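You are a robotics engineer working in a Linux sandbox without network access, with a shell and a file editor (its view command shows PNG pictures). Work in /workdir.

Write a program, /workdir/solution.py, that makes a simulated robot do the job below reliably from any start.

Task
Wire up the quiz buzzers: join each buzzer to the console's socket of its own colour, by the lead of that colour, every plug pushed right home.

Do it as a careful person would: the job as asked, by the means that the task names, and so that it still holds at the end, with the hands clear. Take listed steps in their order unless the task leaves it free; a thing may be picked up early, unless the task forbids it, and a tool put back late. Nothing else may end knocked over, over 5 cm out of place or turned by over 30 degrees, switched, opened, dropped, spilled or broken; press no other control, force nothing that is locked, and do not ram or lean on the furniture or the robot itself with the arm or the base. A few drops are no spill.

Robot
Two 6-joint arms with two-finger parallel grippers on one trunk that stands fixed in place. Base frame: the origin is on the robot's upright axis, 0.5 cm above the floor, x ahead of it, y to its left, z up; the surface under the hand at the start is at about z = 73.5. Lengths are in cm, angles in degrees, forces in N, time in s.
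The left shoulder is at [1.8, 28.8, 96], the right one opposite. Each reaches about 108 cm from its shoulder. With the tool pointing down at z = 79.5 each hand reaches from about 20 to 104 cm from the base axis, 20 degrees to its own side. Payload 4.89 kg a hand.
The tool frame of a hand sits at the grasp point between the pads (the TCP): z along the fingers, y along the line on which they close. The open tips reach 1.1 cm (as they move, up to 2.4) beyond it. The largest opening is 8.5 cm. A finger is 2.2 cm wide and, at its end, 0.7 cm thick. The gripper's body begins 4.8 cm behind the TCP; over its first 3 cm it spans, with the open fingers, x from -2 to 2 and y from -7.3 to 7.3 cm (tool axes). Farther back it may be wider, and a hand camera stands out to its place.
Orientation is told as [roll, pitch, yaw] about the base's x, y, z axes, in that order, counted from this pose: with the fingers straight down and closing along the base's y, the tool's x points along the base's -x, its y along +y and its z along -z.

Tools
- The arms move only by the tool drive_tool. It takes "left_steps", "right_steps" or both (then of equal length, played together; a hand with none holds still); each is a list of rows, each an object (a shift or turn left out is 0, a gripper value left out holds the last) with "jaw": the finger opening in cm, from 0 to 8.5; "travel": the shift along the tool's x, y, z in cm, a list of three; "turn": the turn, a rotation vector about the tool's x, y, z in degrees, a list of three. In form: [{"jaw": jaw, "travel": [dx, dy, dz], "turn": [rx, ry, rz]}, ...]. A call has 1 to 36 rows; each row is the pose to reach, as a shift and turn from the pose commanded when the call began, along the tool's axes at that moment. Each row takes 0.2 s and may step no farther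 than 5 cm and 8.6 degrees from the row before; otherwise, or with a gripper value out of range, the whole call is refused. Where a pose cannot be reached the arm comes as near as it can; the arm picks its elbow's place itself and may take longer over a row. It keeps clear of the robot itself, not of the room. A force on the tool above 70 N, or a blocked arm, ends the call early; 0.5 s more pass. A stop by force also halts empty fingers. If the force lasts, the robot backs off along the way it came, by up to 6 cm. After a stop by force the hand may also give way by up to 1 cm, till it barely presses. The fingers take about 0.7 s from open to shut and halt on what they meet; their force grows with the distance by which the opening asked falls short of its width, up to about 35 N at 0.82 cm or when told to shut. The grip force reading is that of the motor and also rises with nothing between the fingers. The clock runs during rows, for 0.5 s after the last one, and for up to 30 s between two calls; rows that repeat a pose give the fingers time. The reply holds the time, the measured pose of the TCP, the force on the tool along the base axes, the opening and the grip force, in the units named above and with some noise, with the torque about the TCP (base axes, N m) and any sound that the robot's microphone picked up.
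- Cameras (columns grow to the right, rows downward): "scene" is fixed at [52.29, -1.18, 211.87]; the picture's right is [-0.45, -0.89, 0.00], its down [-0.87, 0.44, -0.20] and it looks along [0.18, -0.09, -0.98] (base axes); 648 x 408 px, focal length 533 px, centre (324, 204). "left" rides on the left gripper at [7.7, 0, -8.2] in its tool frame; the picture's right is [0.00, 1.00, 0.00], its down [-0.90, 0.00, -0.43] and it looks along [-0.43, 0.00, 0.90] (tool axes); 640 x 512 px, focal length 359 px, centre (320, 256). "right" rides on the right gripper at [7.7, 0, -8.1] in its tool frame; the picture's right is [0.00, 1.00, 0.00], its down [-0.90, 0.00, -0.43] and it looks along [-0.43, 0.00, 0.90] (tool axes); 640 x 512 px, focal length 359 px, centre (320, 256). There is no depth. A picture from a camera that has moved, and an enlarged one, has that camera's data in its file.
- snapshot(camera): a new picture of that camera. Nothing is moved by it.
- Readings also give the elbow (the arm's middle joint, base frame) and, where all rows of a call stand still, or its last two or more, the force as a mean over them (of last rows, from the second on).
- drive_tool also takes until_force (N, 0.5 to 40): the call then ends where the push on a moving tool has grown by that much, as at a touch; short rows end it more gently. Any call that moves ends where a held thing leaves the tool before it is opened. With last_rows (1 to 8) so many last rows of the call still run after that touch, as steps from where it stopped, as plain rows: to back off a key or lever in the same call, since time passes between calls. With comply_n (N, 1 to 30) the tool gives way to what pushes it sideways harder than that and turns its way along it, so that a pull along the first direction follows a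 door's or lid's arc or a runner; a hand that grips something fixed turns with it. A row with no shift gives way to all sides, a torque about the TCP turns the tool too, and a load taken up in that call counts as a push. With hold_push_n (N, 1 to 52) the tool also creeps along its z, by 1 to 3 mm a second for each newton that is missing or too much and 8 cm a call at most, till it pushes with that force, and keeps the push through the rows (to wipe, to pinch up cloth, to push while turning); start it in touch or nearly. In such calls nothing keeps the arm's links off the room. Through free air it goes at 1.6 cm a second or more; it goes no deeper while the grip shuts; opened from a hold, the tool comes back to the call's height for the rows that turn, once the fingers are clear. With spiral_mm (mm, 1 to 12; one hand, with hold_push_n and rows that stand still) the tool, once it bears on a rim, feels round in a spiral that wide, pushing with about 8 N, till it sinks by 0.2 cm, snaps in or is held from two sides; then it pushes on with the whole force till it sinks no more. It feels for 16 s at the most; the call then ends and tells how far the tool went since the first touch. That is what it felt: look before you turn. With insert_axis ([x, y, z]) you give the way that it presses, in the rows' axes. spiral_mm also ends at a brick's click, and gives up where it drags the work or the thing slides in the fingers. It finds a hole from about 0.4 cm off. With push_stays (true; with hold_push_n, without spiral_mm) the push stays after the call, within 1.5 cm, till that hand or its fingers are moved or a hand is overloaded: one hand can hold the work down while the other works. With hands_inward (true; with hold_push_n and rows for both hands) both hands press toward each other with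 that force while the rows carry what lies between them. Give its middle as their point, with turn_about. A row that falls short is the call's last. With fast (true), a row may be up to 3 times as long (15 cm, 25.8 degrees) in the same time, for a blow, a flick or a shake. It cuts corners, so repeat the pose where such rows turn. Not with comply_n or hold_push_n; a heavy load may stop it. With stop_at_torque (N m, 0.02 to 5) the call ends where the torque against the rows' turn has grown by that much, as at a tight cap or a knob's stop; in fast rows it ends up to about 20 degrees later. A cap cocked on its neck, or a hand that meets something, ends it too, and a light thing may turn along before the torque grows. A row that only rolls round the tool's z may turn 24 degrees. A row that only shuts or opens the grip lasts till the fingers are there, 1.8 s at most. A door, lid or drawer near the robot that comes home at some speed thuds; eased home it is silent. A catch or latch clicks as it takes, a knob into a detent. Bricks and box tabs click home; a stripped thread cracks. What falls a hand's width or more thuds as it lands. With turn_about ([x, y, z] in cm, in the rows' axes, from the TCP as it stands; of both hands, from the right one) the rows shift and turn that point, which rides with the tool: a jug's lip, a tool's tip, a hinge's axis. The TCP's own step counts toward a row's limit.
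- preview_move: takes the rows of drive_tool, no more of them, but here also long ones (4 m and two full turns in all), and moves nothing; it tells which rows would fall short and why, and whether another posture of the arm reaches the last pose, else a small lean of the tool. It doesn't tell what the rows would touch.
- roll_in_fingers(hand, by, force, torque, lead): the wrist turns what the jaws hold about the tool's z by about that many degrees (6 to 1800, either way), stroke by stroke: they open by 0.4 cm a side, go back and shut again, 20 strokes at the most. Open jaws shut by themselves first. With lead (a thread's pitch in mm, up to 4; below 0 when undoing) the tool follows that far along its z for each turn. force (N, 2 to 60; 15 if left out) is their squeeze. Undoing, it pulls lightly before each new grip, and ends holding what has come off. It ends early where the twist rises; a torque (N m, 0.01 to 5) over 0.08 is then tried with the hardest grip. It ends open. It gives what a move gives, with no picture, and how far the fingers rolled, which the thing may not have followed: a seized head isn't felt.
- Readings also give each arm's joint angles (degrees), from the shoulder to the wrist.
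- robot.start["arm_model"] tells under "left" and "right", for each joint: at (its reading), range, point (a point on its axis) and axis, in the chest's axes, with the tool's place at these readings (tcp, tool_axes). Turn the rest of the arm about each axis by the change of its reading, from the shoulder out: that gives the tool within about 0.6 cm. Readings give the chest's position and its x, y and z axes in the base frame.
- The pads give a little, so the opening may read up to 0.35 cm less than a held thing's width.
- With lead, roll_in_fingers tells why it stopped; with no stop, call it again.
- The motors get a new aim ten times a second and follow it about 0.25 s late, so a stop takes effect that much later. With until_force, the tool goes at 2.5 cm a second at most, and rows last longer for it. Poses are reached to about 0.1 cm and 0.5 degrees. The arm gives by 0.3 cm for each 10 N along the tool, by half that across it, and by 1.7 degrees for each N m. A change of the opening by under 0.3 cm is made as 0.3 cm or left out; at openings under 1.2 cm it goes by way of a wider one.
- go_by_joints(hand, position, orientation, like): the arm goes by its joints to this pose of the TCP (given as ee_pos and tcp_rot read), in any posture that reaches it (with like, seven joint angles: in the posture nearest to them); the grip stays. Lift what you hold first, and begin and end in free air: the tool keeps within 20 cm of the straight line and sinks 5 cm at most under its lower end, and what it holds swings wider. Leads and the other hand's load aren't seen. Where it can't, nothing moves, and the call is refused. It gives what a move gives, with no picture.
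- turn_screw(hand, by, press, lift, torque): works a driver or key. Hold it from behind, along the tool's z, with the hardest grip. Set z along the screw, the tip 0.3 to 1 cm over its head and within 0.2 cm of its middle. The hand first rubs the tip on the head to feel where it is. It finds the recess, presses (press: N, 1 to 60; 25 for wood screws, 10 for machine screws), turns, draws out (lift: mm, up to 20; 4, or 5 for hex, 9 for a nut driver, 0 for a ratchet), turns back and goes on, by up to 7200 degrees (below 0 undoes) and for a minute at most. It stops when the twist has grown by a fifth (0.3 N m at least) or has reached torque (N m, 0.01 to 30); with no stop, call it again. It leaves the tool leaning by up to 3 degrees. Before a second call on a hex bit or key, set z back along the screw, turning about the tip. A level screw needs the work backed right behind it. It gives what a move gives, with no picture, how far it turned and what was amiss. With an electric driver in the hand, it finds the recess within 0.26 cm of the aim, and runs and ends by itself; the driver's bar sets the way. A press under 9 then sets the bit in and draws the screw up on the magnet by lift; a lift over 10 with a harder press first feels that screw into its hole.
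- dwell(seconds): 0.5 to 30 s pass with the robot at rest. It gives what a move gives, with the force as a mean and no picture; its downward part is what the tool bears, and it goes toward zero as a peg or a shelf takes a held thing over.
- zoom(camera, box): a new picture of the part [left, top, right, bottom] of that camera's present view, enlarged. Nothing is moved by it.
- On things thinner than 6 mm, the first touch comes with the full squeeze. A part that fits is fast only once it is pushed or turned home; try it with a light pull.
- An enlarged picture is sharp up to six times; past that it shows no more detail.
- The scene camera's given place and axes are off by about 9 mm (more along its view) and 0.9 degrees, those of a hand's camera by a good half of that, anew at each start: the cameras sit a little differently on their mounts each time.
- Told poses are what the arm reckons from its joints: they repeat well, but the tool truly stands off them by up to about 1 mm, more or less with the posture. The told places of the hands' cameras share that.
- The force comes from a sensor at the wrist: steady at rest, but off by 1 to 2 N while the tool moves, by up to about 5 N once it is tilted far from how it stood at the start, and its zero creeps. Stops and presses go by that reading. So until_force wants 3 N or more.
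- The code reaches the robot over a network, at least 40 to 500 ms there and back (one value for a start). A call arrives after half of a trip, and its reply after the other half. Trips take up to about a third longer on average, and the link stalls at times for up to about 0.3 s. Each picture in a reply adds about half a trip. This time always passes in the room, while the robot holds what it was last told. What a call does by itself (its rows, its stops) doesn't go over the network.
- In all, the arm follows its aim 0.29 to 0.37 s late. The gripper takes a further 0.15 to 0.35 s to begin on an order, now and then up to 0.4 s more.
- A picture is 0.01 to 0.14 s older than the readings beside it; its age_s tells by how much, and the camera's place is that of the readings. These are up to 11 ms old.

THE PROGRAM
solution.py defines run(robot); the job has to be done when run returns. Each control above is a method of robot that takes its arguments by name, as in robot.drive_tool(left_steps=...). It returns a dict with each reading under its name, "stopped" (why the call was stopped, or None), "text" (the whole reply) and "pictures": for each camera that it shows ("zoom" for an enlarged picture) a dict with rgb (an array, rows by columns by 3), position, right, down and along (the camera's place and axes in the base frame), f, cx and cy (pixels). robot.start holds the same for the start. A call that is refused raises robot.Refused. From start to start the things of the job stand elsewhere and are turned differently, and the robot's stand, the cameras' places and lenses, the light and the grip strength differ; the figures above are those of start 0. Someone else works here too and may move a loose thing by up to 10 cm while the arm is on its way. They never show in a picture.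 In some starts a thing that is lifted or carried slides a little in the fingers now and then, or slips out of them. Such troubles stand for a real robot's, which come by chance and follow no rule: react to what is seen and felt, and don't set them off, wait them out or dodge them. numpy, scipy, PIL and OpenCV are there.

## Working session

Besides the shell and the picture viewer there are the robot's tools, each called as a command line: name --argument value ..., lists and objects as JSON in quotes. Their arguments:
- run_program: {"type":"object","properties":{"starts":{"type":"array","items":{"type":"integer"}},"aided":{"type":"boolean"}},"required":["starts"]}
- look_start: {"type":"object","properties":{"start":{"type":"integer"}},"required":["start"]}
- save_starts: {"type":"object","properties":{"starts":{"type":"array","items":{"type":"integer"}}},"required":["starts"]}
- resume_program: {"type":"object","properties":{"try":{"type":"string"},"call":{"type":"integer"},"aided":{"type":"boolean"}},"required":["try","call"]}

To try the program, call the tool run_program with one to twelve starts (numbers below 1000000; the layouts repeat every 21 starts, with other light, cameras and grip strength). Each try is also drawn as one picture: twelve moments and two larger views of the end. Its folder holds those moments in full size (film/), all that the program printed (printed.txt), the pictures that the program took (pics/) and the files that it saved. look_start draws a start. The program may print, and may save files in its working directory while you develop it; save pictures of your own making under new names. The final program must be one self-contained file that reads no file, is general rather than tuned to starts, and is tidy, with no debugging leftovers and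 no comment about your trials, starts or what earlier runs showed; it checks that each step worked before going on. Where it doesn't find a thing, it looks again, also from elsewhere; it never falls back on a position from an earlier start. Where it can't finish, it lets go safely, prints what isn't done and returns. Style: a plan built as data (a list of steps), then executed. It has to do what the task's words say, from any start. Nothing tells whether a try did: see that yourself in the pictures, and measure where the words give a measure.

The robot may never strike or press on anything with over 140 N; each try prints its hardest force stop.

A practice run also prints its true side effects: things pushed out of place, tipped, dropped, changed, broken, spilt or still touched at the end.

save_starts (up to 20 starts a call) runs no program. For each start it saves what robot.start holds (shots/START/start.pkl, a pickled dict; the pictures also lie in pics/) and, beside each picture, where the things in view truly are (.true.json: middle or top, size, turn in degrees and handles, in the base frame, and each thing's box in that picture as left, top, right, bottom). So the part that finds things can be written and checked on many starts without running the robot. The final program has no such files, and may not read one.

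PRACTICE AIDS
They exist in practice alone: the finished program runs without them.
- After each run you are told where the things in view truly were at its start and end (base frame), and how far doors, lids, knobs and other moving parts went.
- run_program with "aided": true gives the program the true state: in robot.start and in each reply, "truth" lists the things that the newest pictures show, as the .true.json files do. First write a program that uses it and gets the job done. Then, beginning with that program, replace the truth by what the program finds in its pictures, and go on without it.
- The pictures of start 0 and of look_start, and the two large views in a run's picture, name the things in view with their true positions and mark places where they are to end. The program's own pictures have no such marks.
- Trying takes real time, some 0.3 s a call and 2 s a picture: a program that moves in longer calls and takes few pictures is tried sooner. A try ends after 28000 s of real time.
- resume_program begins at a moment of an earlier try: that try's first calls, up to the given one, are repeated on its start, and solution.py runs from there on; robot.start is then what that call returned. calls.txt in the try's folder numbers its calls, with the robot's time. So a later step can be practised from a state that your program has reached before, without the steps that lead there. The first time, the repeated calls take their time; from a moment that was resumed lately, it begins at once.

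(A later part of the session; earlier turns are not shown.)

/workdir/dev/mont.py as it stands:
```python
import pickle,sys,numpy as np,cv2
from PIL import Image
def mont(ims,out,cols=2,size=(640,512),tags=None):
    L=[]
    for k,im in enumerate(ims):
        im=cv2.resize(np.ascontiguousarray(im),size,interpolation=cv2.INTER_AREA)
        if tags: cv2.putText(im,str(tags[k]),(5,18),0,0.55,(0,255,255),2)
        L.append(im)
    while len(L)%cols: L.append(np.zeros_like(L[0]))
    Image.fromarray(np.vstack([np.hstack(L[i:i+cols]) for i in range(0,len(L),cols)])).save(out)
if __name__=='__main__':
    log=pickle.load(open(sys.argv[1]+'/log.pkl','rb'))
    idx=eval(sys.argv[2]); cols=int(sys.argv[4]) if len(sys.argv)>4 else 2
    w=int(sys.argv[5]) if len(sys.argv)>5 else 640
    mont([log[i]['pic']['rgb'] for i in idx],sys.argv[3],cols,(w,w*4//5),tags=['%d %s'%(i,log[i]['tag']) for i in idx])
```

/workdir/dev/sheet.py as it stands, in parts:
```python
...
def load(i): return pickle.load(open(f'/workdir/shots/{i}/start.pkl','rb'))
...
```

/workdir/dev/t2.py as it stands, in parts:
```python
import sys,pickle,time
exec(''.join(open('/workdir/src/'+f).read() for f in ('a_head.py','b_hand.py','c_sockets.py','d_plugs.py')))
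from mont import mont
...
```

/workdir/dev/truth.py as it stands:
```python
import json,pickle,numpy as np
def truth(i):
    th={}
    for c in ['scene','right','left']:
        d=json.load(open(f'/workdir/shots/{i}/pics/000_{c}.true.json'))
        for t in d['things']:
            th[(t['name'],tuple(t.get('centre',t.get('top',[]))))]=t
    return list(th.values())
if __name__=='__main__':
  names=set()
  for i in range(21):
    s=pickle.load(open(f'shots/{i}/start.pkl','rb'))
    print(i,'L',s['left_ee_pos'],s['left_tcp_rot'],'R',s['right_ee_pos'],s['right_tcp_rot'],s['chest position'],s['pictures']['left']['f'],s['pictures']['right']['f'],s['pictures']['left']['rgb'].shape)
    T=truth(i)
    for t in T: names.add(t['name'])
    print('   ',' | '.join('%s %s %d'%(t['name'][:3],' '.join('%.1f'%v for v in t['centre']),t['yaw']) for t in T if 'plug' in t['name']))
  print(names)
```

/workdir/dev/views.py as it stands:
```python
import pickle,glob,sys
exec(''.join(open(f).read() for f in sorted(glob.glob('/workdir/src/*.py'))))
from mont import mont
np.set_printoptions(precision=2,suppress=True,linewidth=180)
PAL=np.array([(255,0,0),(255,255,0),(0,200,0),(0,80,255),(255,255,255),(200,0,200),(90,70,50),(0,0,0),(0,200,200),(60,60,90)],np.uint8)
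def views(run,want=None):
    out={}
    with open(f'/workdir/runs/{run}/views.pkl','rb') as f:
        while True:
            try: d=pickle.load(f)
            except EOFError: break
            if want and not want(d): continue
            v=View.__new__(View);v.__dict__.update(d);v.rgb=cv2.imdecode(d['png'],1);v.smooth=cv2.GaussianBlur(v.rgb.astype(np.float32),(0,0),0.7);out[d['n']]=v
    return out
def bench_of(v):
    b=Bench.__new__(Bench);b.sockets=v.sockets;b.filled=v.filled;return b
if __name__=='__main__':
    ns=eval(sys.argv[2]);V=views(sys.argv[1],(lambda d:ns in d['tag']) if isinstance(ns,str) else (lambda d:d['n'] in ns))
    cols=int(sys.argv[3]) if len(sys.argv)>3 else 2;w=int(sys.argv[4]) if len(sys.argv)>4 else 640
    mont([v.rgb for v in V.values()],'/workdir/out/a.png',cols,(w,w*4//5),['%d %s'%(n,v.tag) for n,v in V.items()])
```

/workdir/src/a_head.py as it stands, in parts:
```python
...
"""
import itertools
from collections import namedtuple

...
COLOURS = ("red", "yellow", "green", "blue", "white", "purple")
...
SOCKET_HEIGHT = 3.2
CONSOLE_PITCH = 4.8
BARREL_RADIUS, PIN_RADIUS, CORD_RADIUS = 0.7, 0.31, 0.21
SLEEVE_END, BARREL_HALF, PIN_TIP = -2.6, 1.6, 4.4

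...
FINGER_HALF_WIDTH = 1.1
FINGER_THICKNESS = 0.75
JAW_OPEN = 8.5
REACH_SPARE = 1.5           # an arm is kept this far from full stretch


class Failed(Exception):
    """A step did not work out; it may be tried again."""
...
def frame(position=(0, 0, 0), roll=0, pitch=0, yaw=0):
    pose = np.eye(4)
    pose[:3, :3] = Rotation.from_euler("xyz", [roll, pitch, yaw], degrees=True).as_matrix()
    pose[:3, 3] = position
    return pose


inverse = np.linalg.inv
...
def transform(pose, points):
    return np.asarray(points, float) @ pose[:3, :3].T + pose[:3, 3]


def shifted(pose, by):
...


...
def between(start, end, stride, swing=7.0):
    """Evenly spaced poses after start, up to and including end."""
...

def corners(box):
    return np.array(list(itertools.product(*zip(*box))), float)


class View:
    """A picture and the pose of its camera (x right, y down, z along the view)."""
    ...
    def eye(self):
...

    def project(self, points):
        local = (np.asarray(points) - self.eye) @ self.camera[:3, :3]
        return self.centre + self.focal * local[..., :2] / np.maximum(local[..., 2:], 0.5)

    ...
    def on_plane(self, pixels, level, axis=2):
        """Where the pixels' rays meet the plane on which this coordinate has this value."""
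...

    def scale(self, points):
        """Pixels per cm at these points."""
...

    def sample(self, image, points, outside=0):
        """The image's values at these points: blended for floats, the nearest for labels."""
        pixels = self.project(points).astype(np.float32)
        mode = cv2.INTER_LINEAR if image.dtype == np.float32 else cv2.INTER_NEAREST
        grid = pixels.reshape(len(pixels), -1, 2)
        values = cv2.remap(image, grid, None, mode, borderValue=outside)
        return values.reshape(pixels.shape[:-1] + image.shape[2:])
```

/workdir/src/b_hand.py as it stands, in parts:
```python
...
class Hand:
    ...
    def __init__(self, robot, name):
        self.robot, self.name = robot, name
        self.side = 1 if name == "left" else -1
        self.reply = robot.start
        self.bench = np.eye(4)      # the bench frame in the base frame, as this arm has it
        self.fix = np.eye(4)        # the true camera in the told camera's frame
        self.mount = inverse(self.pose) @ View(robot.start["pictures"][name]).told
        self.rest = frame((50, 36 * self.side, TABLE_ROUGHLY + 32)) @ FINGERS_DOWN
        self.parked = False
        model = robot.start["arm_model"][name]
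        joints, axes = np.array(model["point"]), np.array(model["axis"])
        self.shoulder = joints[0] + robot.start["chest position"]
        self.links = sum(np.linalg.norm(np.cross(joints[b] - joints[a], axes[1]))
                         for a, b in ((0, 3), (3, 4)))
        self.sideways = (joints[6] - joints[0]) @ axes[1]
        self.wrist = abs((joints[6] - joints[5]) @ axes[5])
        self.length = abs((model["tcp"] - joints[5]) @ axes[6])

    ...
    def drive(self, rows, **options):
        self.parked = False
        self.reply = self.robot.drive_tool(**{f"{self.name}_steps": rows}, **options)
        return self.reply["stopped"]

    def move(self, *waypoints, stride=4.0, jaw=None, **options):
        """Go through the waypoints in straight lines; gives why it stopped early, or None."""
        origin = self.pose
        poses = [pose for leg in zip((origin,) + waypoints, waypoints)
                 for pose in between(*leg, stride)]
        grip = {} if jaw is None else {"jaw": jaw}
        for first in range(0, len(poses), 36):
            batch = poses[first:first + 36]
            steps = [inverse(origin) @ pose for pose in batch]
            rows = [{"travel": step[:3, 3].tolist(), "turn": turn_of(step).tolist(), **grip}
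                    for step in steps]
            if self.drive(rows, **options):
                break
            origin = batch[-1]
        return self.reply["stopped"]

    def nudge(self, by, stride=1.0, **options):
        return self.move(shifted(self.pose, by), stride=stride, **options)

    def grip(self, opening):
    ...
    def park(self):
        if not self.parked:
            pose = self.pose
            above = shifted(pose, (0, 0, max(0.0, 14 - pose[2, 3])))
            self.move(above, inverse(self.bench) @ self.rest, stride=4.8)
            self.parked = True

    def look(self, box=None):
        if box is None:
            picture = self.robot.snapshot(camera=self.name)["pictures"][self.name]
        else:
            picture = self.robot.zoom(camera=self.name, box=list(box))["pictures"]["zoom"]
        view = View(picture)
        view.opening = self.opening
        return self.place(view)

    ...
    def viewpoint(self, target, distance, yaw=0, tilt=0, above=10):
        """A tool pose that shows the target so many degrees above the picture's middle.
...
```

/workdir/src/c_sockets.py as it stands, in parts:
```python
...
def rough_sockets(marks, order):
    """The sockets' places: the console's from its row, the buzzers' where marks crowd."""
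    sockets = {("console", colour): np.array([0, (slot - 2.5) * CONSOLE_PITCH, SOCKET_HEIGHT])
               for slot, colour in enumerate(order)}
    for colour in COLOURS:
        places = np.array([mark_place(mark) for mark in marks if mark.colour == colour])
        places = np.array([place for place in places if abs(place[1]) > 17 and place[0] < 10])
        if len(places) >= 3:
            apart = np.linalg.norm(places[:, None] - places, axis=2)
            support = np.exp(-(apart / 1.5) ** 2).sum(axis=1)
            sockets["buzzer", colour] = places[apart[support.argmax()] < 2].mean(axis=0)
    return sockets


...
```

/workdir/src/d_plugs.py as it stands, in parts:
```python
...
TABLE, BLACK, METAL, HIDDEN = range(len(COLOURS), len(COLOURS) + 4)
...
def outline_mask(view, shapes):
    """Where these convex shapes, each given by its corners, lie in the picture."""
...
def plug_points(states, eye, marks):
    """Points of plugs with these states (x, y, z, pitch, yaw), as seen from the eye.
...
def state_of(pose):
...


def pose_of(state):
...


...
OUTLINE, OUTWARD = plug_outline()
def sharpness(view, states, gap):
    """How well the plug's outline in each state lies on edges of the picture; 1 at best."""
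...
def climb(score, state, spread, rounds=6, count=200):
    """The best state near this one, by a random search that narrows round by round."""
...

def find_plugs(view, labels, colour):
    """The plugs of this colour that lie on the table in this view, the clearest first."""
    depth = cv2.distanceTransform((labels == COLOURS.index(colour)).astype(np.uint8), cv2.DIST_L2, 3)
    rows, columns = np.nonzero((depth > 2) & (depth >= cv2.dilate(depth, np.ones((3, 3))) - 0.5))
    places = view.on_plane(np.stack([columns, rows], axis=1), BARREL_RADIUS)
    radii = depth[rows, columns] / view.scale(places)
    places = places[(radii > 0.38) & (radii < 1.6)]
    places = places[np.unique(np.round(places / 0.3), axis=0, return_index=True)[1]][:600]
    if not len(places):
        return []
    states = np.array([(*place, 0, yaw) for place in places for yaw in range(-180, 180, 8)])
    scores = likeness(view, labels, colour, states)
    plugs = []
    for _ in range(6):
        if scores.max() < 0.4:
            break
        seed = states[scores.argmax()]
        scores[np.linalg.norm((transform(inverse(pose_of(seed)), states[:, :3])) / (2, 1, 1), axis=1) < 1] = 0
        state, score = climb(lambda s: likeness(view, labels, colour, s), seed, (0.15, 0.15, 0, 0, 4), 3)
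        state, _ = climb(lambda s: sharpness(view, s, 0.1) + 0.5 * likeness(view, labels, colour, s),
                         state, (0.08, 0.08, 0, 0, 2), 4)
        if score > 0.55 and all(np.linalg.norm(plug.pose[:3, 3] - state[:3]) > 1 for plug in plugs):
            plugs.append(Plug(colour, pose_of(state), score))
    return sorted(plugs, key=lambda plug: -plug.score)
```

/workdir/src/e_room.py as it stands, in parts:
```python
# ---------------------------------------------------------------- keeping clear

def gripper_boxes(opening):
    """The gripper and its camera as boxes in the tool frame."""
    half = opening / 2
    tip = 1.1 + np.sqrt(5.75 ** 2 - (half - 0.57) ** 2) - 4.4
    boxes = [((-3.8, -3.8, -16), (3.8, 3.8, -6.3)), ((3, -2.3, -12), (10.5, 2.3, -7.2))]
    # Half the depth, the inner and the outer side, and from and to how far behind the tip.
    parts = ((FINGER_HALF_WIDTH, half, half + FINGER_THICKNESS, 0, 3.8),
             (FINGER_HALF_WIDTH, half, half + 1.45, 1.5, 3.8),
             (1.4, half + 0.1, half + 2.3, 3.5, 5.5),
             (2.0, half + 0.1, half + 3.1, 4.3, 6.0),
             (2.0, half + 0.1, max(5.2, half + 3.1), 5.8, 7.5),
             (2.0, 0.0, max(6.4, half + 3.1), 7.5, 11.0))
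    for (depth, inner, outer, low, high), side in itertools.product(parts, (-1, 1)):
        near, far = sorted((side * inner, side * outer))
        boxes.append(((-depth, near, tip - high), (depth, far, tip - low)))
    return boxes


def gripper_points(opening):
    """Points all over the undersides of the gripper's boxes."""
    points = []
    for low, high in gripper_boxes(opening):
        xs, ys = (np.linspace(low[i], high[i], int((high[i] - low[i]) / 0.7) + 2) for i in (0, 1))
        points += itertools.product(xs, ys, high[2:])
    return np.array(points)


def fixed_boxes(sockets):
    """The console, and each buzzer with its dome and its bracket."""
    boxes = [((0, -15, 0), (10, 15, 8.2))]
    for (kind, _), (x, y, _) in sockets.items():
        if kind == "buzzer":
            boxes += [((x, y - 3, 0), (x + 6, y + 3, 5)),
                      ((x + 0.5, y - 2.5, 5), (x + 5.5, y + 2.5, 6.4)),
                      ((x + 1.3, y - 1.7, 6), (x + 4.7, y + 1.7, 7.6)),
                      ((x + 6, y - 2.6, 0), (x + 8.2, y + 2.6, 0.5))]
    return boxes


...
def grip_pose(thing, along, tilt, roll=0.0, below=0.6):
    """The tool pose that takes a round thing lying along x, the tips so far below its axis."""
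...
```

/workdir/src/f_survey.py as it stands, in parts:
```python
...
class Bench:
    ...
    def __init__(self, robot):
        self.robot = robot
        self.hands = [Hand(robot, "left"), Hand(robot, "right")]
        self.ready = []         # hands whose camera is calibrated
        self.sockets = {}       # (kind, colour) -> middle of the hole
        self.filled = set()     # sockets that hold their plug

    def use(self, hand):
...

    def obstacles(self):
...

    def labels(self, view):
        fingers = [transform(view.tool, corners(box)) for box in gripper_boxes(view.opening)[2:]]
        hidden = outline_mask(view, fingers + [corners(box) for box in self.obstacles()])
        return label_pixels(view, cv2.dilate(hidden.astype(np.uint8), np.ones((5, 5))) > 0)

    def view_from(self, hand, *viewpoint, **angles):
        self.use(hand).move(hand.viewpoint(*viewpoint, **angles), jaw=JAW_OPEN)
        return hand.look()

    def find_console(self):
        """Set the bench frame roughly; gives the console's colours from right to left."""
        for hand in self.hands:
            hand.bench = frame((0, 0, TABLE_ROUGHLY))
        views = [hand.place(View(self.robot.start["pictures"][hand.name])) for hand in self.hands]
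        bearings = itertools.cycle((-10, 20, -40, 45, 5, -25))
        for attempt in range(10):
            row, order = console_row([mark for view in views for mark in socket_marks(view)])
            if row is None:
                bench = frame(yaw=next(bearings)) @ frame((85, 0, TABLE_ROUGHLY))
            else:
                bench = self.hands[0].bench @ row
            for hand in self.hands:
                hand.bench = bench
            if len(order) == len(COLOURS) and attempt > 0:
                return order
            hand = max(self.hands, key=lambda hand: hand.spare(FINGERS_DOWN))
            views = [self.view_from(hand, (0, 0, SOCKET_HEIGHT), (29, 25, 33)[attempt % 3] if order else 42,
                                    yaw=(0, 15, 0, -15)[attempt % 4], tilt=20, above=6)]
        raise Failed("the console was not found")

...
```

```bash
cd /workdir/dev && cat > lay.py <<'EOF'
from views import *
from truth import truth
ims=[]
for i in range(21):
    s=pickle.load(open(f'/workdir/shots/{i}/start.pkl','rb'));v=View(s['pictures']['scene'])
    T=[t for t in truth(i) if 'plug' in t['name']]
    yaw=np.median([t['yaw']+90 for t in T]);c=np.mean([t['centre'] for t in T if t['name'][0] in 'yw'],0)
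    F=frame((c[0],c[1],75),yaw=yaw)
    ys,xs=np.meshgrid(np.linspace(45,-45,630),np.linspace(28,-28,392))
    ims.append(v.sample(v.rgb.astype(np.float32),transform(F,np.stack([xs,ys,0*xs],-1))).astype(np.uint8))
sel=[0,2,3,4,5,6,8,11,12,13,16,20]
mont([ims[i] for i in sel],'/workdir/out/a.png',3,(630,392),sel)
EOF
python3 lay.py
```

```text
(no output)
```

View /workdir/out/a.png

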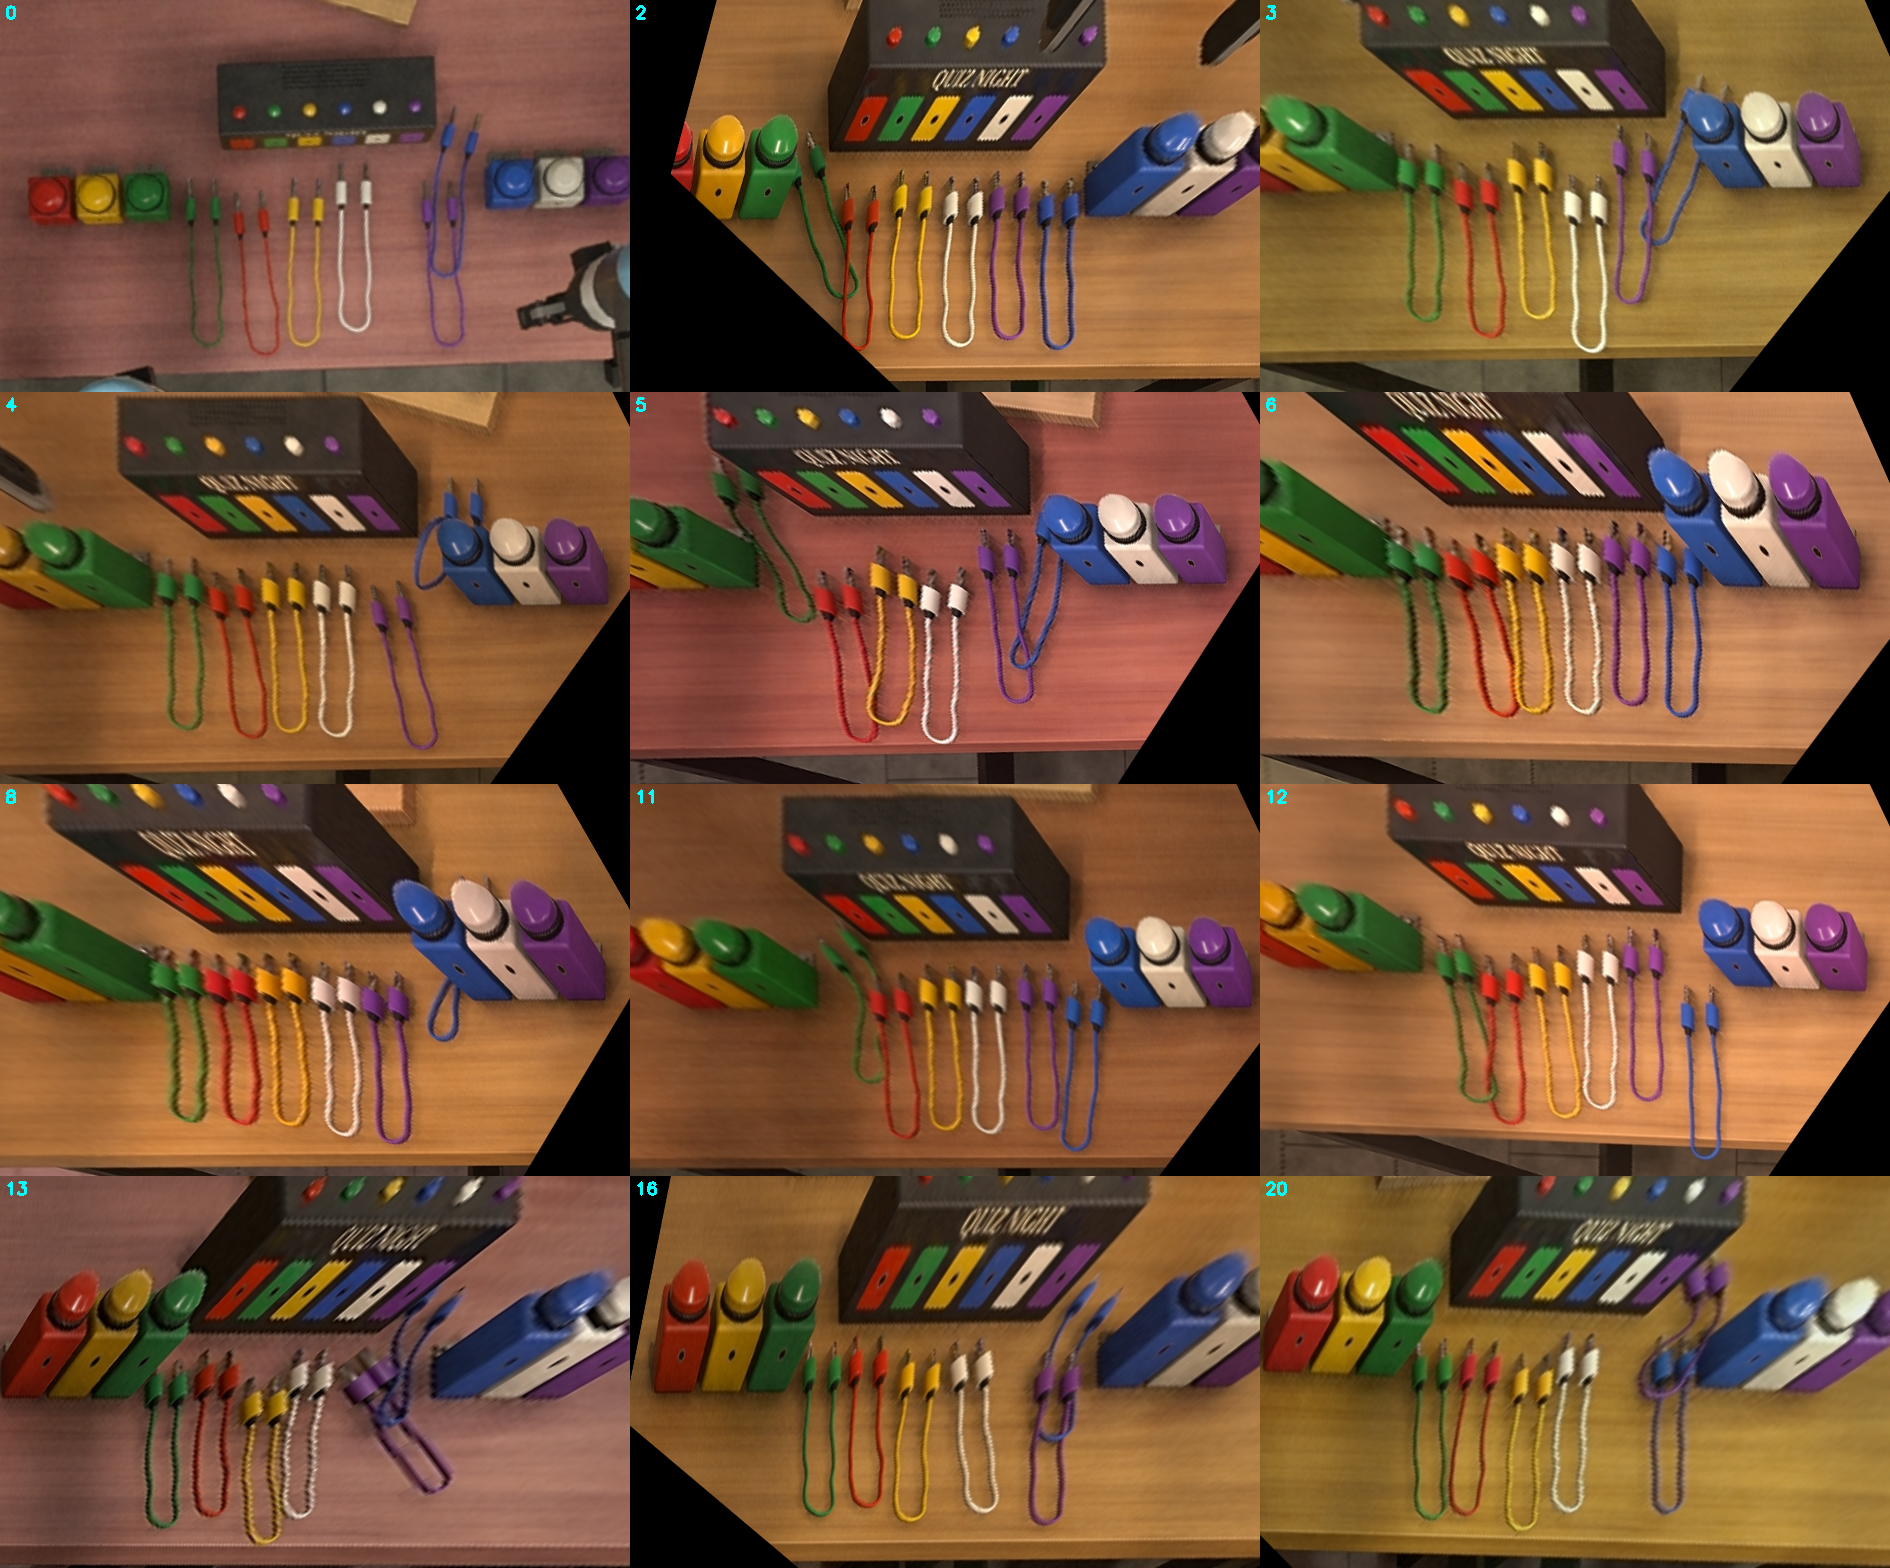

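```bash
cd /workdir/dev && cat > t3.py <<'EOF'
from views import *
import time
V=views('008_start0',lambda d:d['n'] in (68,70,85,87,101,103,77,93,110,63,65,80,82,96,98))
held=inverse(grip_pose(np.eye(4),-0.3,18))
def tr(v,c):
    out=[]
    for t in v.truth['things'] if isinstance(v.truth,dict) else v.truth:
        if t['name']==c+' jack plug':
            P=inverse(v.bench)@frame(t['centre'],yaw=t['yaw']+90)@frame((-.9,0,0));out.append((state_of(P).round(2),t['tilt']))
    return out
rng=np.random.default_rng(1);ims=[]
for n,c in ((68,'red'),(70,'red'),(85,'red'),(87,'red'),(101,'yellow'),(103,'yellow')):
    v=V[n];P=v.tool@held;print(n,state_of(P),tr(v,c))
    w=View.__new__(View);w.__dict__.update(v.__dict__);w.camera=inverse(P)@v.camera
    for k in range(4):
        s0=np.zeros(5) if k==0 else rng.normal(size=5)*(0.5,0,0.2,4,0)
        t=time.time()
        s,sc=climb(lambda s:sharpness(w,s,0.15)-0.01*(((s-s0)/(0.6,0.08,0.3,6,1))**2).sum(1),s0,(0.5,0.04,0.25,5,0.5),5,300)
        s,sc=climb(lambda s:sharpness(w,s,0.04)-0.004*(((s-s0)/(0.6,0.08,0.3,6,1))**2).sum(1),s,(0.15,0.03,0.1,2,0.4),9,300)
        print('   ',s0,s,round(sc,3),'tip',transform(pose_of(s),(4.4,0,0)),round(time.time()-t,2))
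        if k==0:
            im=v.rgb.copy()
            for p in w.project(plug_points(s[None],w.eye,OUTLINE))[0]: cv2.circle(im,tuple(p.round().astype(int)),1,(0,255,255),-1)
            ims.append(im)
mont(ims,'/workdir/out/a.png',3)
EOF
python3 t3.py
```

```text
68 [-10.6   12.76   0.72   0.12   2.8 ] [(array([-10.57,  12.82,   0.74,  -0.  ,   3.12]), 90), (array([-10.24,   9.4 ,   0.74,  -0.  ,   4.12]), 90)]
    [0. 0. 0. 0. 0.] [ 0.25 -0.06 -0.14 -0.84  0.2 ] 0.599 tip [ 4.65 -0.04 -0.08] 0.03
    [ 0.17  0.    0.07 -5.21  0.  ] [ 0.26 -0.06 -0.15 -0.85  0.18] 0.597 tip [ 4.66 -0.05 -0.08] 0.03
    [ 0.22 -0.    0.12  1.46  0.  ] [ 0.01 -0.05 -0.   -0.27  0.15] 0.593 tip [ 4.41 -0.04  0.02] 0.03
    [ 0.01  0.   -0.15 -0.65 -0.  ] [ 0.26 -0.06 -0.15 -0.87  0.18] 0.6 tip [ 4.66 -0.05 -0.08] 0.03
70 [-15.57  39.26   3.18  -0.29  -0.08] [(array([-15.53,  39.32,   3.24,  -0.  ,   0.12]), 90), (array([-17.09,  16.91,   0.74,  -0.  , -50.88]), 90)]
    [0. 0. 0. 0. 0.] [ 0.02 -0.05  0.   -0.38  0.09] 0.601 tip [ 4.42 -0.05  0.03] 0.03
    [ 0.3   0.   -0.06 -3.13 -0.  ] [ 0.03 -0.05 -0.   -0.4   0.11] 0.599 tip [ 4.43 -0.05  0.03] 0.03
    [ 0.   -0.    0.26  4.03 -0.  ] [-0.03 -0.05  0.03 -0.26  0.05] 0.596 tip [ 4.37 -0.05  0.05] 0.03
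    [-0.94 -0.   -0.08  0.85  0.  ] [-0.03 -0.05  0.03 -0.28  0.05] 0.59 tip [ 4.37 -0.05  0.05] 0.03
85 [-16.96  16.91   0.88  -0.38 -52.21] [(array([-11.4 ,  39.16,   3.18,  -0.  ,   0.1 ]), 90), (array([-16.99,  16.91,   0.68,  -0.  , -50.9 ]), 90)]
    [0. 0. 0. 0. 0.] [-0.05 -0.06 -0.11  0.28  0.82] 0.609 tip [ 4.35  0.01 -0.13] 0.03
    [ 1.06 -0.   -0.08  8.17  0.  ] [ 0.25 -0.05 -0.32 -0.69  0.92] 0.593 tip [ 4.64  0.02 -0.27] 0.03
    [ 0.33 -0.   -0.33  0.67  0.  ] [ 0.26 -0.05 -0.34 -0.73  0.93] 0.611 tip [ 4.66  0.02 -0.28] 0.03
    [-0.61 -0.   -0.01 -3.78 -0.  ] [-0.06 -0.06 -0.1   0.29  0.82] 0.604 tip [ 4.34  0.01 -0.13] 0.03
87 [-5.66 11.97  2.95  0.51  0.13] [(array([-11.4 ,  39.16,   3.18,  -0.  ,   0.1 ]), 90), (array([-5.68, 11.95,  2.78, -0.  ,  0.1 ]), 89)]
    [0. 0. 0. 0. 0.] [ 0.11 -0.05 -0.22 -0.3   0.33] 0.659 tip [ 4.51 -0.02 -0.2 ] 0.03
    [ 0.05  0.   -0.1   2.37  0.  ] [ 0.14 -0.05 -0.25 -0.42  0.35] 0.66 tip [ 4.54 -0.02 -0.22] 0.03
    [ 0.16 -0.    0.15 -2.01  0.  ] [ 0.1  -0.05 -0.22 -0.28  0.32] 0.655 tip [ 4.5  -0.03 -0.2 ] 0.04
    [-0.54  0.   -0.   -4.99 -0.  ] [ 0.05 -0.05 -0.18 -0.11  0.4 ] 0.652 tip [ 4.45 -0.02 -0.17] 0.04
101 [-8.87  4.97  0.67 -0.24 -3.07] [(array([-8.77,  5.02,  0.74, -0.  , -2.88]), 90), (array([-9.05,  1.58,  0.74, -0.  , -2.88]), 90)]
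    [0. 0. 0. 0. 0.] [ 0.13 -0.06 -0.01 -0.32 -0.15] 0.641 tip [ 4.53 -0.07  0.02] 0.03
    [ 0.03  0.   -0.2  -4.43  0.  ] [ 0.18 -0.06 -0.03 -0.44 -0.15] 0.638 tip [ 4.58 -0.07 -0.  ] 0.03
    [-0.23  0.    0.15 -6.6   0.  ] [ 0.12 -0.06  0.   -0.28 -0.15] 0.634 tip [ 4.52 -0.07  0.02] 0.03
    [ 0.61 -0.   -0.16  3.01  0.  ] [ 0.19 -0.06 -0.04 -0.45 -0.12] 0.637 tip [ 4.59 -0.07 -0.  ] 0.03
103 [-15.53  32.44   3.19   0.41  -0.03] [(array([-15.49,  32.47,   3.24,  -0.  ,   0.12]), 89), (array([-17.42,  11.71,   0.74,  -0.  , -49.88]), 90)]
    [0. 0. 0. 0. 0.] [ 0.14 -0.06 -0.01 -0.35 -0.09] 0.655 tip [ 4.54 -0.07  0.02] 0.03
    [ 0.45 -0.   -0.3  -0.44 -0.  ] [ 0.18 -0.06 -0.03 -0.43 -0.02] 0.651 tip [ 4.58 -0.06  0.01] 0.03
    [ 0.39  0.   -0.33 -4.78  0.  ] [ 0.19 -0.06 -0.03 -0.46 -0.02] 0.648 tip [ 4.59 -0.06  0.  ] 0.03
    [ 0.34 -0.   -0.    1.78  0.  ] [ 0.15 -0.06 -0.01 -0.4  -0.02] 0.654 tip [ 4.55 -0.06  0.02] 0.03
```

View /workdir/out/a.png

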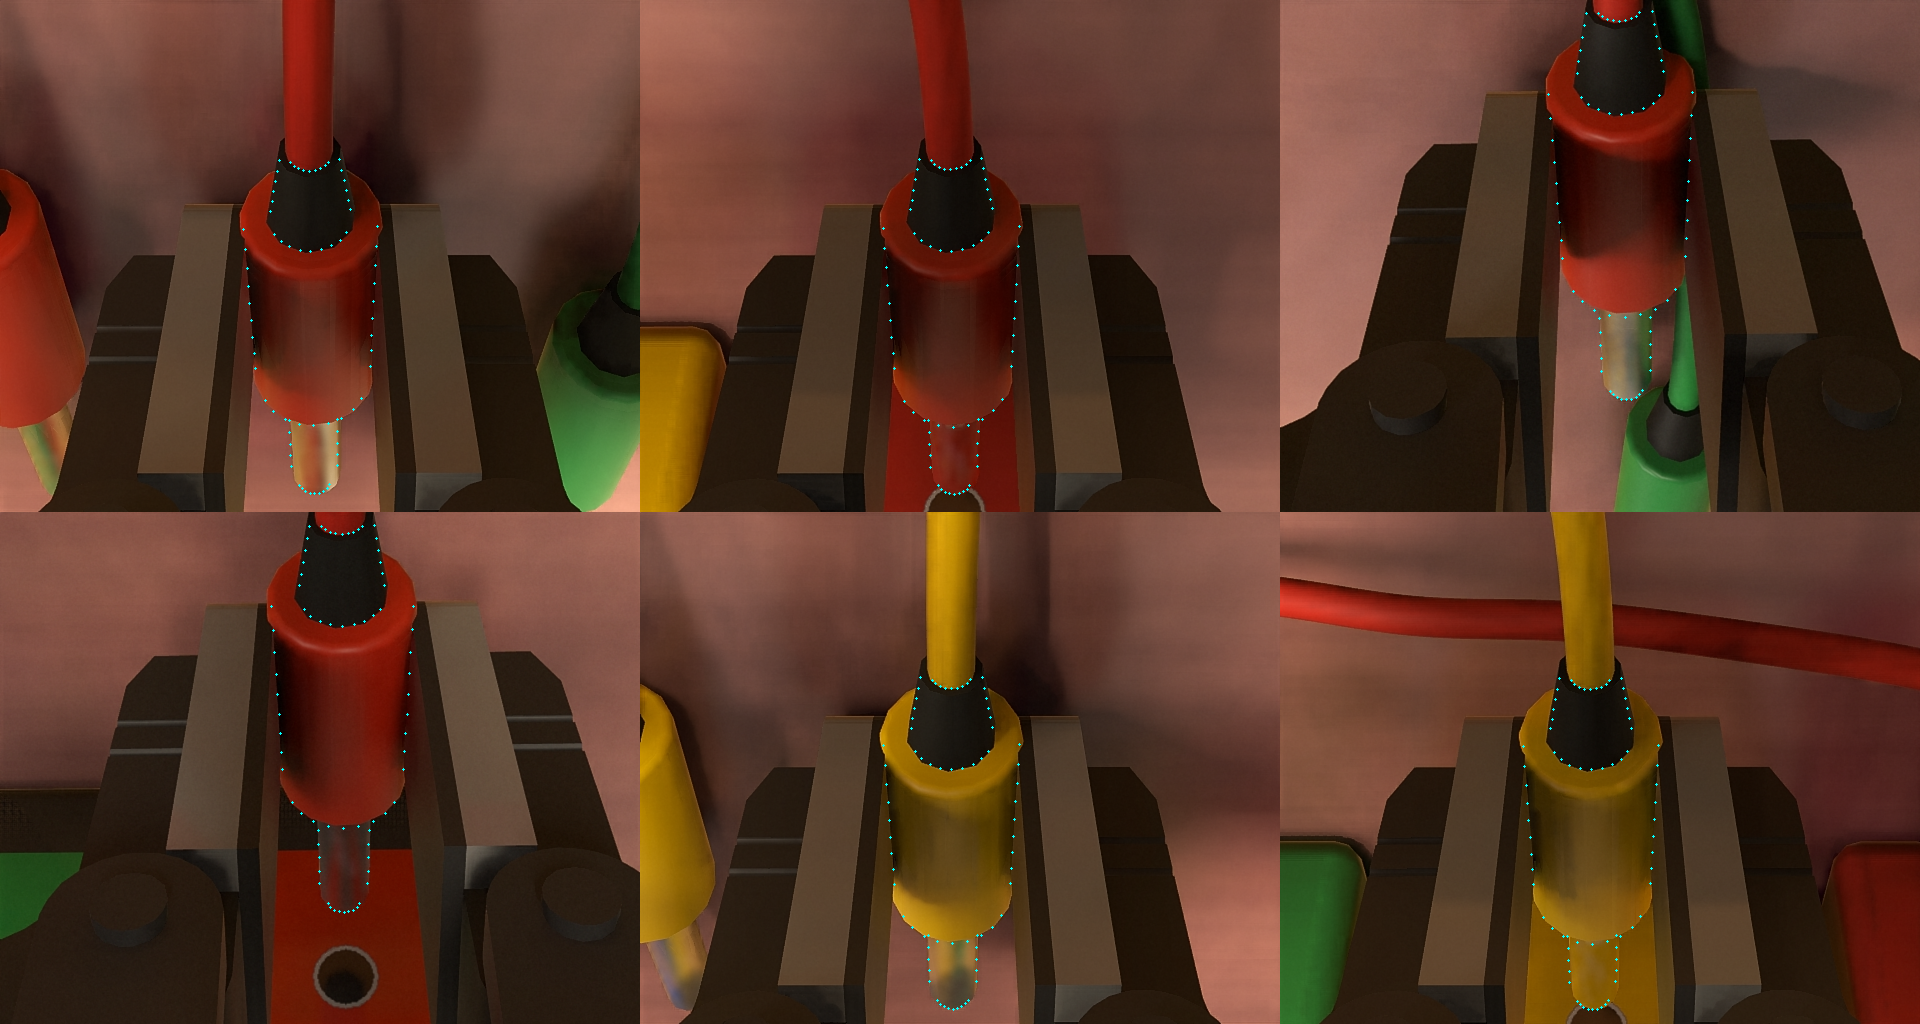

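```bash
cd /workdir && cat dev/ed.py && python3 - <<'EOF'
import sys;sys.path.insert(0,'dev')
from ed import *
import os;os.chdir('/workdir/src')
def sub(f,a,b):
    s=open(f).read();assert s.count(a)==1,(f,a,s.count(a));open(f,'w').write(s.replace(a,b))
sub('a_head.py','import itertools\nfrom collections import namedtuple','import copy\nimport itertools\nfrom collections import namedtuple')
sub('a_head.py','''    def project(self, points):''','''    def within(self, pose):
        """The same view, told in the frame of this pose."""
        view = copy.copy(self)
        view.camera = inverse(pose) @ self.camera
        return view

    def project(self, points):''')
sub('a_head.py','''def corners(box):''','''def through(poses, stride):
    return [pose for leg in zip(poses, poses[1:]) for pose in between(*leg, stride)]


def apart(first, second):
    return float(np.linalg.norm(first[:3, 3] - second[:3, 3]))


def grid(xs, ys, zs=(0,)):
    return np.array(list(itertools.product(xs, ys, zs)), float)


def corners(box):''')
sub('a_head.py','''    return np.array(list(itertools.product(*zip(*box))), float)''','''    return grid(*zip(*box))''')
sub('a_head.py','''        grid = pixels.reshape(len(pixels), -1, 2)
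        values = cv2.remap(image, grid, None, mode, borderValue=outside)''','''        values = cv2.remap(image, pixels.reshape(len(pixels), -1, 2), None, mode, borderValue=outside)''')
sub('c_sockets.py','''            apart = np.linalg.norm(places[:, None] - places, axis=2)
            support = np.exp(-(apart / 1.5) ** 2).sum(axis=1)
            sockets["buzzer", colour] = places[apart[support.argmax()] < 2].mean(axis=0)''','''            gaps = np.linalg.norm(places[:, None] - places, axis=2)
            support = np.exp(-(gaps / 1.5) ** 2).sum(axis=1)
            sockets["buzzer", colour] = places[gaps[support.argmax()] < 2].mean(axis=0)''')
sub('b_hand.py','''        self.mount = inverse(self.pose) @ View(robot.start["pictures"][name]).told
''','''        self.first_view = View(robot.start["pictures"][name])
        self.mount = inverse(self.pose) @ self.first_view.told
        self.held = None            # the plug that the hand carries, in the tool frame
''')
sub('b_hand.py','''        self.reply = self.robot.drive_tool(**{f"{self.name}_steps": rows}, **options)
''','''        try:
            self.reply = self.robot.drive_tool(**{f"{self.name}_steps": rows}, **options)
        except self.robot.Refused as refusal:
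            raise Failed(f"a move was refused: {refusal}") from refusal
''')
sub('b_hand.py','''        poses = [pose for leg in zip((origin,) + waypoints, waypoints)
                 for pose in between(*leg, stride)]
''','''        poses = through((origin,) + waypoints, stride)
''')
sub('b_hand.py','''    def nudge(self, by, stride=1.0, **options):
        return self.move(shifted(self.pose, by), stride=stride, **options)
''','''    def feel(self, *waypoints, force):
        """Move slowly, and stop at a touch."""
        return self.move(*waypoints, stride=1.5, until_force=force)

    def travel(self, *waypoints, jaw=None):
        """Rise above the things on the table, then move."""
        rise = TRAVEL_HEIGHT - self.pose[2, 3]
        if rise > 0.5:
            waypoints = (shifted(self.pose, (0, 0, rise)),) + waypoints
        if self.move(*waypoints, jaw=jaw):
            raise Failed(f"the {self.name} arm was stopped on its way")
''')
sub('b_hand.py','''            pose = self.pose
            above = shifted(pose, (0, 0, max(0.0, 14 - pose[2, 3])))
            self.move(above, inverse(self.bench) @ self.rest, stride=4.8)
''','''            self.travel(inverse(self.bench) @ self.rest)
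''')
sub('b_hand.py','''    def look(self, box=None):
        if box is None:
            picture = self.robot.snapshot(camera=self.name)["pictures"][self.name]
        else:
            picture = self.robot.zoom(camera=self.name, box=list(box))["pictures"]["zoom"]
''','''    def look(self, closely_at=None):
        if closely_at is None:
            picture = self.robot.snapshot(camera=self.name)["pictures"][self.name]
        else:
            lens = copy.copy(self.first_view)
            lens.camera = self.pose @ self.mount @ self.fix
            size = np.array(lens.rgb.shape[1::-1])
            part = size * 3 // 8
            corner = np.clip(lens.project(closely_at) - part / 2, 0, size - part).astype(int)
            box = np.r_[corner, corner + part].tolist()
            picture = self.robot.zoom(camera=self.name, box=box)["pictures"]["zoom"]
''')
sub('a_head.py','''JAW_OPEN = 8.5
''','''JAW_OPEN = 8.5
TRAVEL_HEIGHT = 12.5
''')
sub('f_survey.py','''        self.use(hand).move(hand.viewpoint(*viewpoint, **angles), jaw=JAW_OPEN)''','''        self.use(hand).travel(hand.viewpoint(*viewpoint, **angles), jaw=JAW_OPEN)''')
sub('f_survey.py','''hand.place(View(self.robot.start["pictures"][hand.name]))''','''hand.place(hand.first_view)''')
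sub('f_survey.py','''        self.robot = robot
''','')
sub('f_survey.py','''    def labels(self, view):
        fingers = [transform(view.tool, corners(box)) for box in gripper_boxes(view.opening)[2:]]
        hidden = outline_mask(view, fingers + [corners(box) for box in self.obstacles()])
''','''    def labels(self, view, boxes):
        """The view's labels, with the fingers and these boxes counted as hiding the table."""
        fingers = [transform(view.tool, part) for part in finger_parts(view.opening)]
        hidden = outline_mask(view, fingers + [corners(box) for box in boxes])
''')
s=open('d_plugs.py').read().rstrip()+'''


def find_cords(view, labels, colour):
    """Poses along the straighter pieces of cord of this colour, with x along the cord."""
    own = COLOURS.index(colour)
    places = middles(view, labels == own, CORD_RADIUS, 0.1, 0.42, 1.0)
    if not len(places):
        return []
    yaws = np.arange(-90, 90, 5)
    lines = np.array([transform(frame(yaw=yaw), grid(np.linspace(-1.5, 1.5, 11), (0,))) for yaw in yaws])
    cover = (view.sample(labels, places[:, None, None] + lines, HIDDEN) == own).mean(axis=2)
    doubled = cover ** 8 @ np.exp(2j * np.radians(yaws))
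    return [frame(place, yaw=np.angle(way, deg=True) / 2)
            for place, way, best in zip(places, doubled, cover.max(axis=1)) if best > 0.9]


def refit(views, pose, spread):
    """The plug pose near this one that fits the edges in the views best, and how well it does."""
    views, state = [view.within(pose) for view in views], np.zeros(5)
    for gap, share, doubt in ((0.15, 1.0, 0.008), (0.04, 0.35, 0.003)):
        def fit(states):
            return np.mean([sharpness(view, states, max(gap, 1.5 / view.scale(np.zeros(3))))
                            for view in views], axis=0)

        state, _ = climb(lambda s: fit(s) - doubt * np.square(s / spread).sum(axis=1),
                         state, np.multiply(spread, share), 7, 300)
    return pose @ pose_of(state), fit(state[None])[0]


'''
open('d_plugs.py','w').write(s)
sub('d_plugs.py','''def find_plugs(view, labels, colour):
    """The plugs of this colour that lie on the table in this view, the clearest first."""
    depth = cv2.distanceTransform((labels == COLOURS.index(colour)).astype(np.uint8), cv2.DIST_L2, 3)
    rows, columns = np.nonzero((depth > 2) & (depth >= cv2.dilate(depth, np.ones((3, 3))) - 0.5))
    places = view.on_plane(np.stack([columns, rows], axis=1), BARREL_RADIUS)
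    radii = depth[rows, columns] / view.scale(places)
    places = places[(radii > 0.38) & (radii < 1.6)]
    places = places[np.unique(np.round(places / 0.3), axis=0, return_index=True)[1]][:600]
''','''def middles(view, mask, height, thinnest, thickest, spacing):
    """Places on the middle lines of those parts of the mask that have such a radius."""
    depth = cv2.distanceTransform(mask.astype(np.uint8), cv2.DIST_L2, 3)
    rows, columns = np.nonzero((depth > 1) & (depth >= cv2.dilate(depth, np.ones((3, 3))) - 0.5))
    places = view.on_plane(np.stack([columns, rows], axis=1), height)
    radii = depth[rows, columns] / view.scale(places)
    inside = ((places > WORK_AREA[0]) & (places < WORK_AREA[1])).all(axis=1)
    places = places[inside & (radii > thinnest) & (radii < thickest)]
    return places[np.unique(np.round(places / spacing), axis=0, return_index=True)[1]][:600]


def find_plugs(view, labels, colour):
    """The plugs of this colour that lie on the table in this view, the clearest first."""
    places = middles(view, labels == COLOURS.index(colour), BARREL_RADIUS, 0.38, 1.6, 0.3)
''')
sub('a_head.py','''CONSOLE_PITCH = 4.8
''','''CONSOLE_PITCH = 4.8
WORK_AREA = ((-33, -52, 0), (11, 52, 9))
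''')
open('e_room.py','w').write('''# ---------------------------------------------------------------- keeping clear

def finger_sections(opening):
    """A finger and its links, from the tip back: half their depth, inner and outer y, and z."""
    half = opening / 2
    tip = np.sqrt(5.75 ** 2 - (half - 0.57) ** 2) - 3.3
    outline = ((FINGER_HALF_WIDTH, FINGER_THICKNESS, 0), (1.1, 0.8, 0.55), (1.1, 1.2, 0.65),
               (1.1, 1.45, 1.1), (1.1, 1.45, 3.5), (1.5, 1.8, 3.9), (1.5, 2.8, 4.55),
               (1.5, 3.05, 4.9), (2.0, 3.8, 6.4), (2.0, max(6.4 - half, 3.1), 9.3))
    return np.array([(depth, half, half + outer, tip - back) for depth, outer, back in outline])


def finger_parts(opening):
    """The corners of the fingers' convex parts, in the tool frame."""
    sections = finger_sections(opening)
    return [np.vstack([grid((-depth, depth), (side * inner, side * outer), (z,))
                       for depth, inner, outer, z in pair])
            for pair in zip(sections, sections[1:]) for side in (-1, 1)]


@functools.cache
def gripper_points(opening):
    """Points all over the gripper and its camera, in the tool frame."""
    sections = finger_sections(opening)
    fingers = [grid(np.linspace(-depth, depth, 3), side * np.linspace(inner, outer, 4), (z,))
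               for low, high in zip(sections, sections[1:]) for side in (-1, 1)
               for depth, inner, outer, z in np.linspace(low, high, int(low[3] - high[3]) + 1, False)]
    return np.vstack(fingers + [grid((-2, 2), np.linspace(-6.4, 6.4, 9), (-6.9,)),
                                grid((-3.8, 0, 3.8), (-3.8, 0, 3.8), (-9.5,)),
                                grid((6, 8, 10), (-1.8, 0, 1.8), (-7.4,))])


PLUG_POINTS = np.vstack([grid((-3.5, SLEEVE_END, 2.5, 3.5, PIN_TIP), (-0.3, 0.3), (-0.3,)),
                         grid((-BARREL_HALF, 0, BARREL_HALF), (-0.6, 0.6), (-0.6, 0.6))])


def fixed_boxes(sockets):
    """The console, and each buzzer with its dome and its bracket."""
    boxes = [((0, -15, 0), (10, 15, 8.2))]
    for (kind, _), (x, y, _) in sockets.items():
        if kind == "buzzer":
            boxes += [((x, y - 3, 0), (x + 6, y + 3, 5)),
                      ((x + 0.5, y - 2.5, 5), (x + 5.5, y + 2.5, 6.6)),
                      ((x + 1.1, y - 1.9, 6), (x + 4.9, y + 1.9, 7.7)),
                      ((x + 6, y - 2.6, 0), (x + 8.2, y + 2.6, 0.5))]
    return boxes


def seated_box(socket):
    return socket + (SLEEVE_END - BARREL_HALF, -0.7, -0.7), socket + (0, 0.7, 0.7)


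def clearance(points, boxes):
    """The least distance from the points to the boxes; below zero inside one."""
    low, high = np.array(boxes, float).transpose(1, 0, 2)
    near = (np.maximum(low - points.max(axis=0), points.min(axis=0) - high) < 5).all(axis=1)
    outside = np.maximum(low[near] - points[:, None], points[:, None] - high[near])
    distances = np.linalg.norm(np.maximum(outside, 0), axis=2) + np.minimum(outside.max(axis=2), 0)
    return distances.min(initial=5)


def room_for(tool, opening, boxes):
    return clearance(transform(tool, gripper_points(opening)), boxes)


def way_round(start, end, sockets):
    """The corners of a short way over the table that leads round the console and the buzzers."""
    boxes = [box for box in fixed_boxes(sockets) if box[1][2] > 1]
    start, end = (np.r_[place[:2], 0] for place in (start, end))
    gates = grid((-0.5, -15.5), (-19, 19))
    wanted = min(2.5, clearance(np.array([start, end]), boxes)) - 0.1

    def cost(way):
        points = np.vstack([np.linspace(a, b, 30) for a, b in zip(way, way[1:])])
        length = np.linalg.norm(np.diff(way, axis=0), axis=1).sum()
        return length + 50 * max(0, wanted - clearance(points, boxes))

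    return min((np.array([start, *via, end]) for count in range(3)
                for via in itertools.permutations(gates, count)), key=cost)


''')
sub('a_head.py','import itertools\n','import functools\nimport itertools\n')
EOF
python3 - <<'EOF'
import pickle
s=pickle.load(open('/workdir/shots/0/start.pkl','rb'));print(s['arm_model']['left']['range'],s['arm_model']['left']['at']);print([k for k in s])
EOF
```

```text
def sub(f,a,b):
    p='/workdir/'+f;s=open(p).read();assert s.count(a)==1,(f,s.count(a),a);open(p,'w').write(s.replace(a,b))
def span(f,a,z,b):
    p='/workdir/'+f;s=open(p).read();assert s.count(a)==1,(f,s.count(a),a);i=s.index(a);j=s.index(z,i) if z else len(s);open(p,'w').write(s[:i]+b+s[j:])
[[-170.0, 170.0], [-95.0, 112.0], [0.0, 0.0], [2.0, 164.0], [-66.0, 273.0], [-170.0, 170.0], [-175.0, 175.0]] [17.68, 8.41, 0.0, 85.97, 94.34, 89.96, 17.62]
['stopped', 'text', 'time_s', 'left_ee_pos', 'left_tcp_rot', 'left_force', 'left_wrist_torque', 'left_gripper_width', 'left_grip_force', 'left_joint angles', 'left_elbow', 'right_ee_pos', 'right_tcp_rot', 'right_force', 'right_wrist_torque', 'right_gripper_width', 'right_grip_force', 'right_joint angles', 'right_elbow', 'chest position', 'chest axes', 'pictures', 'arm_model']
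```

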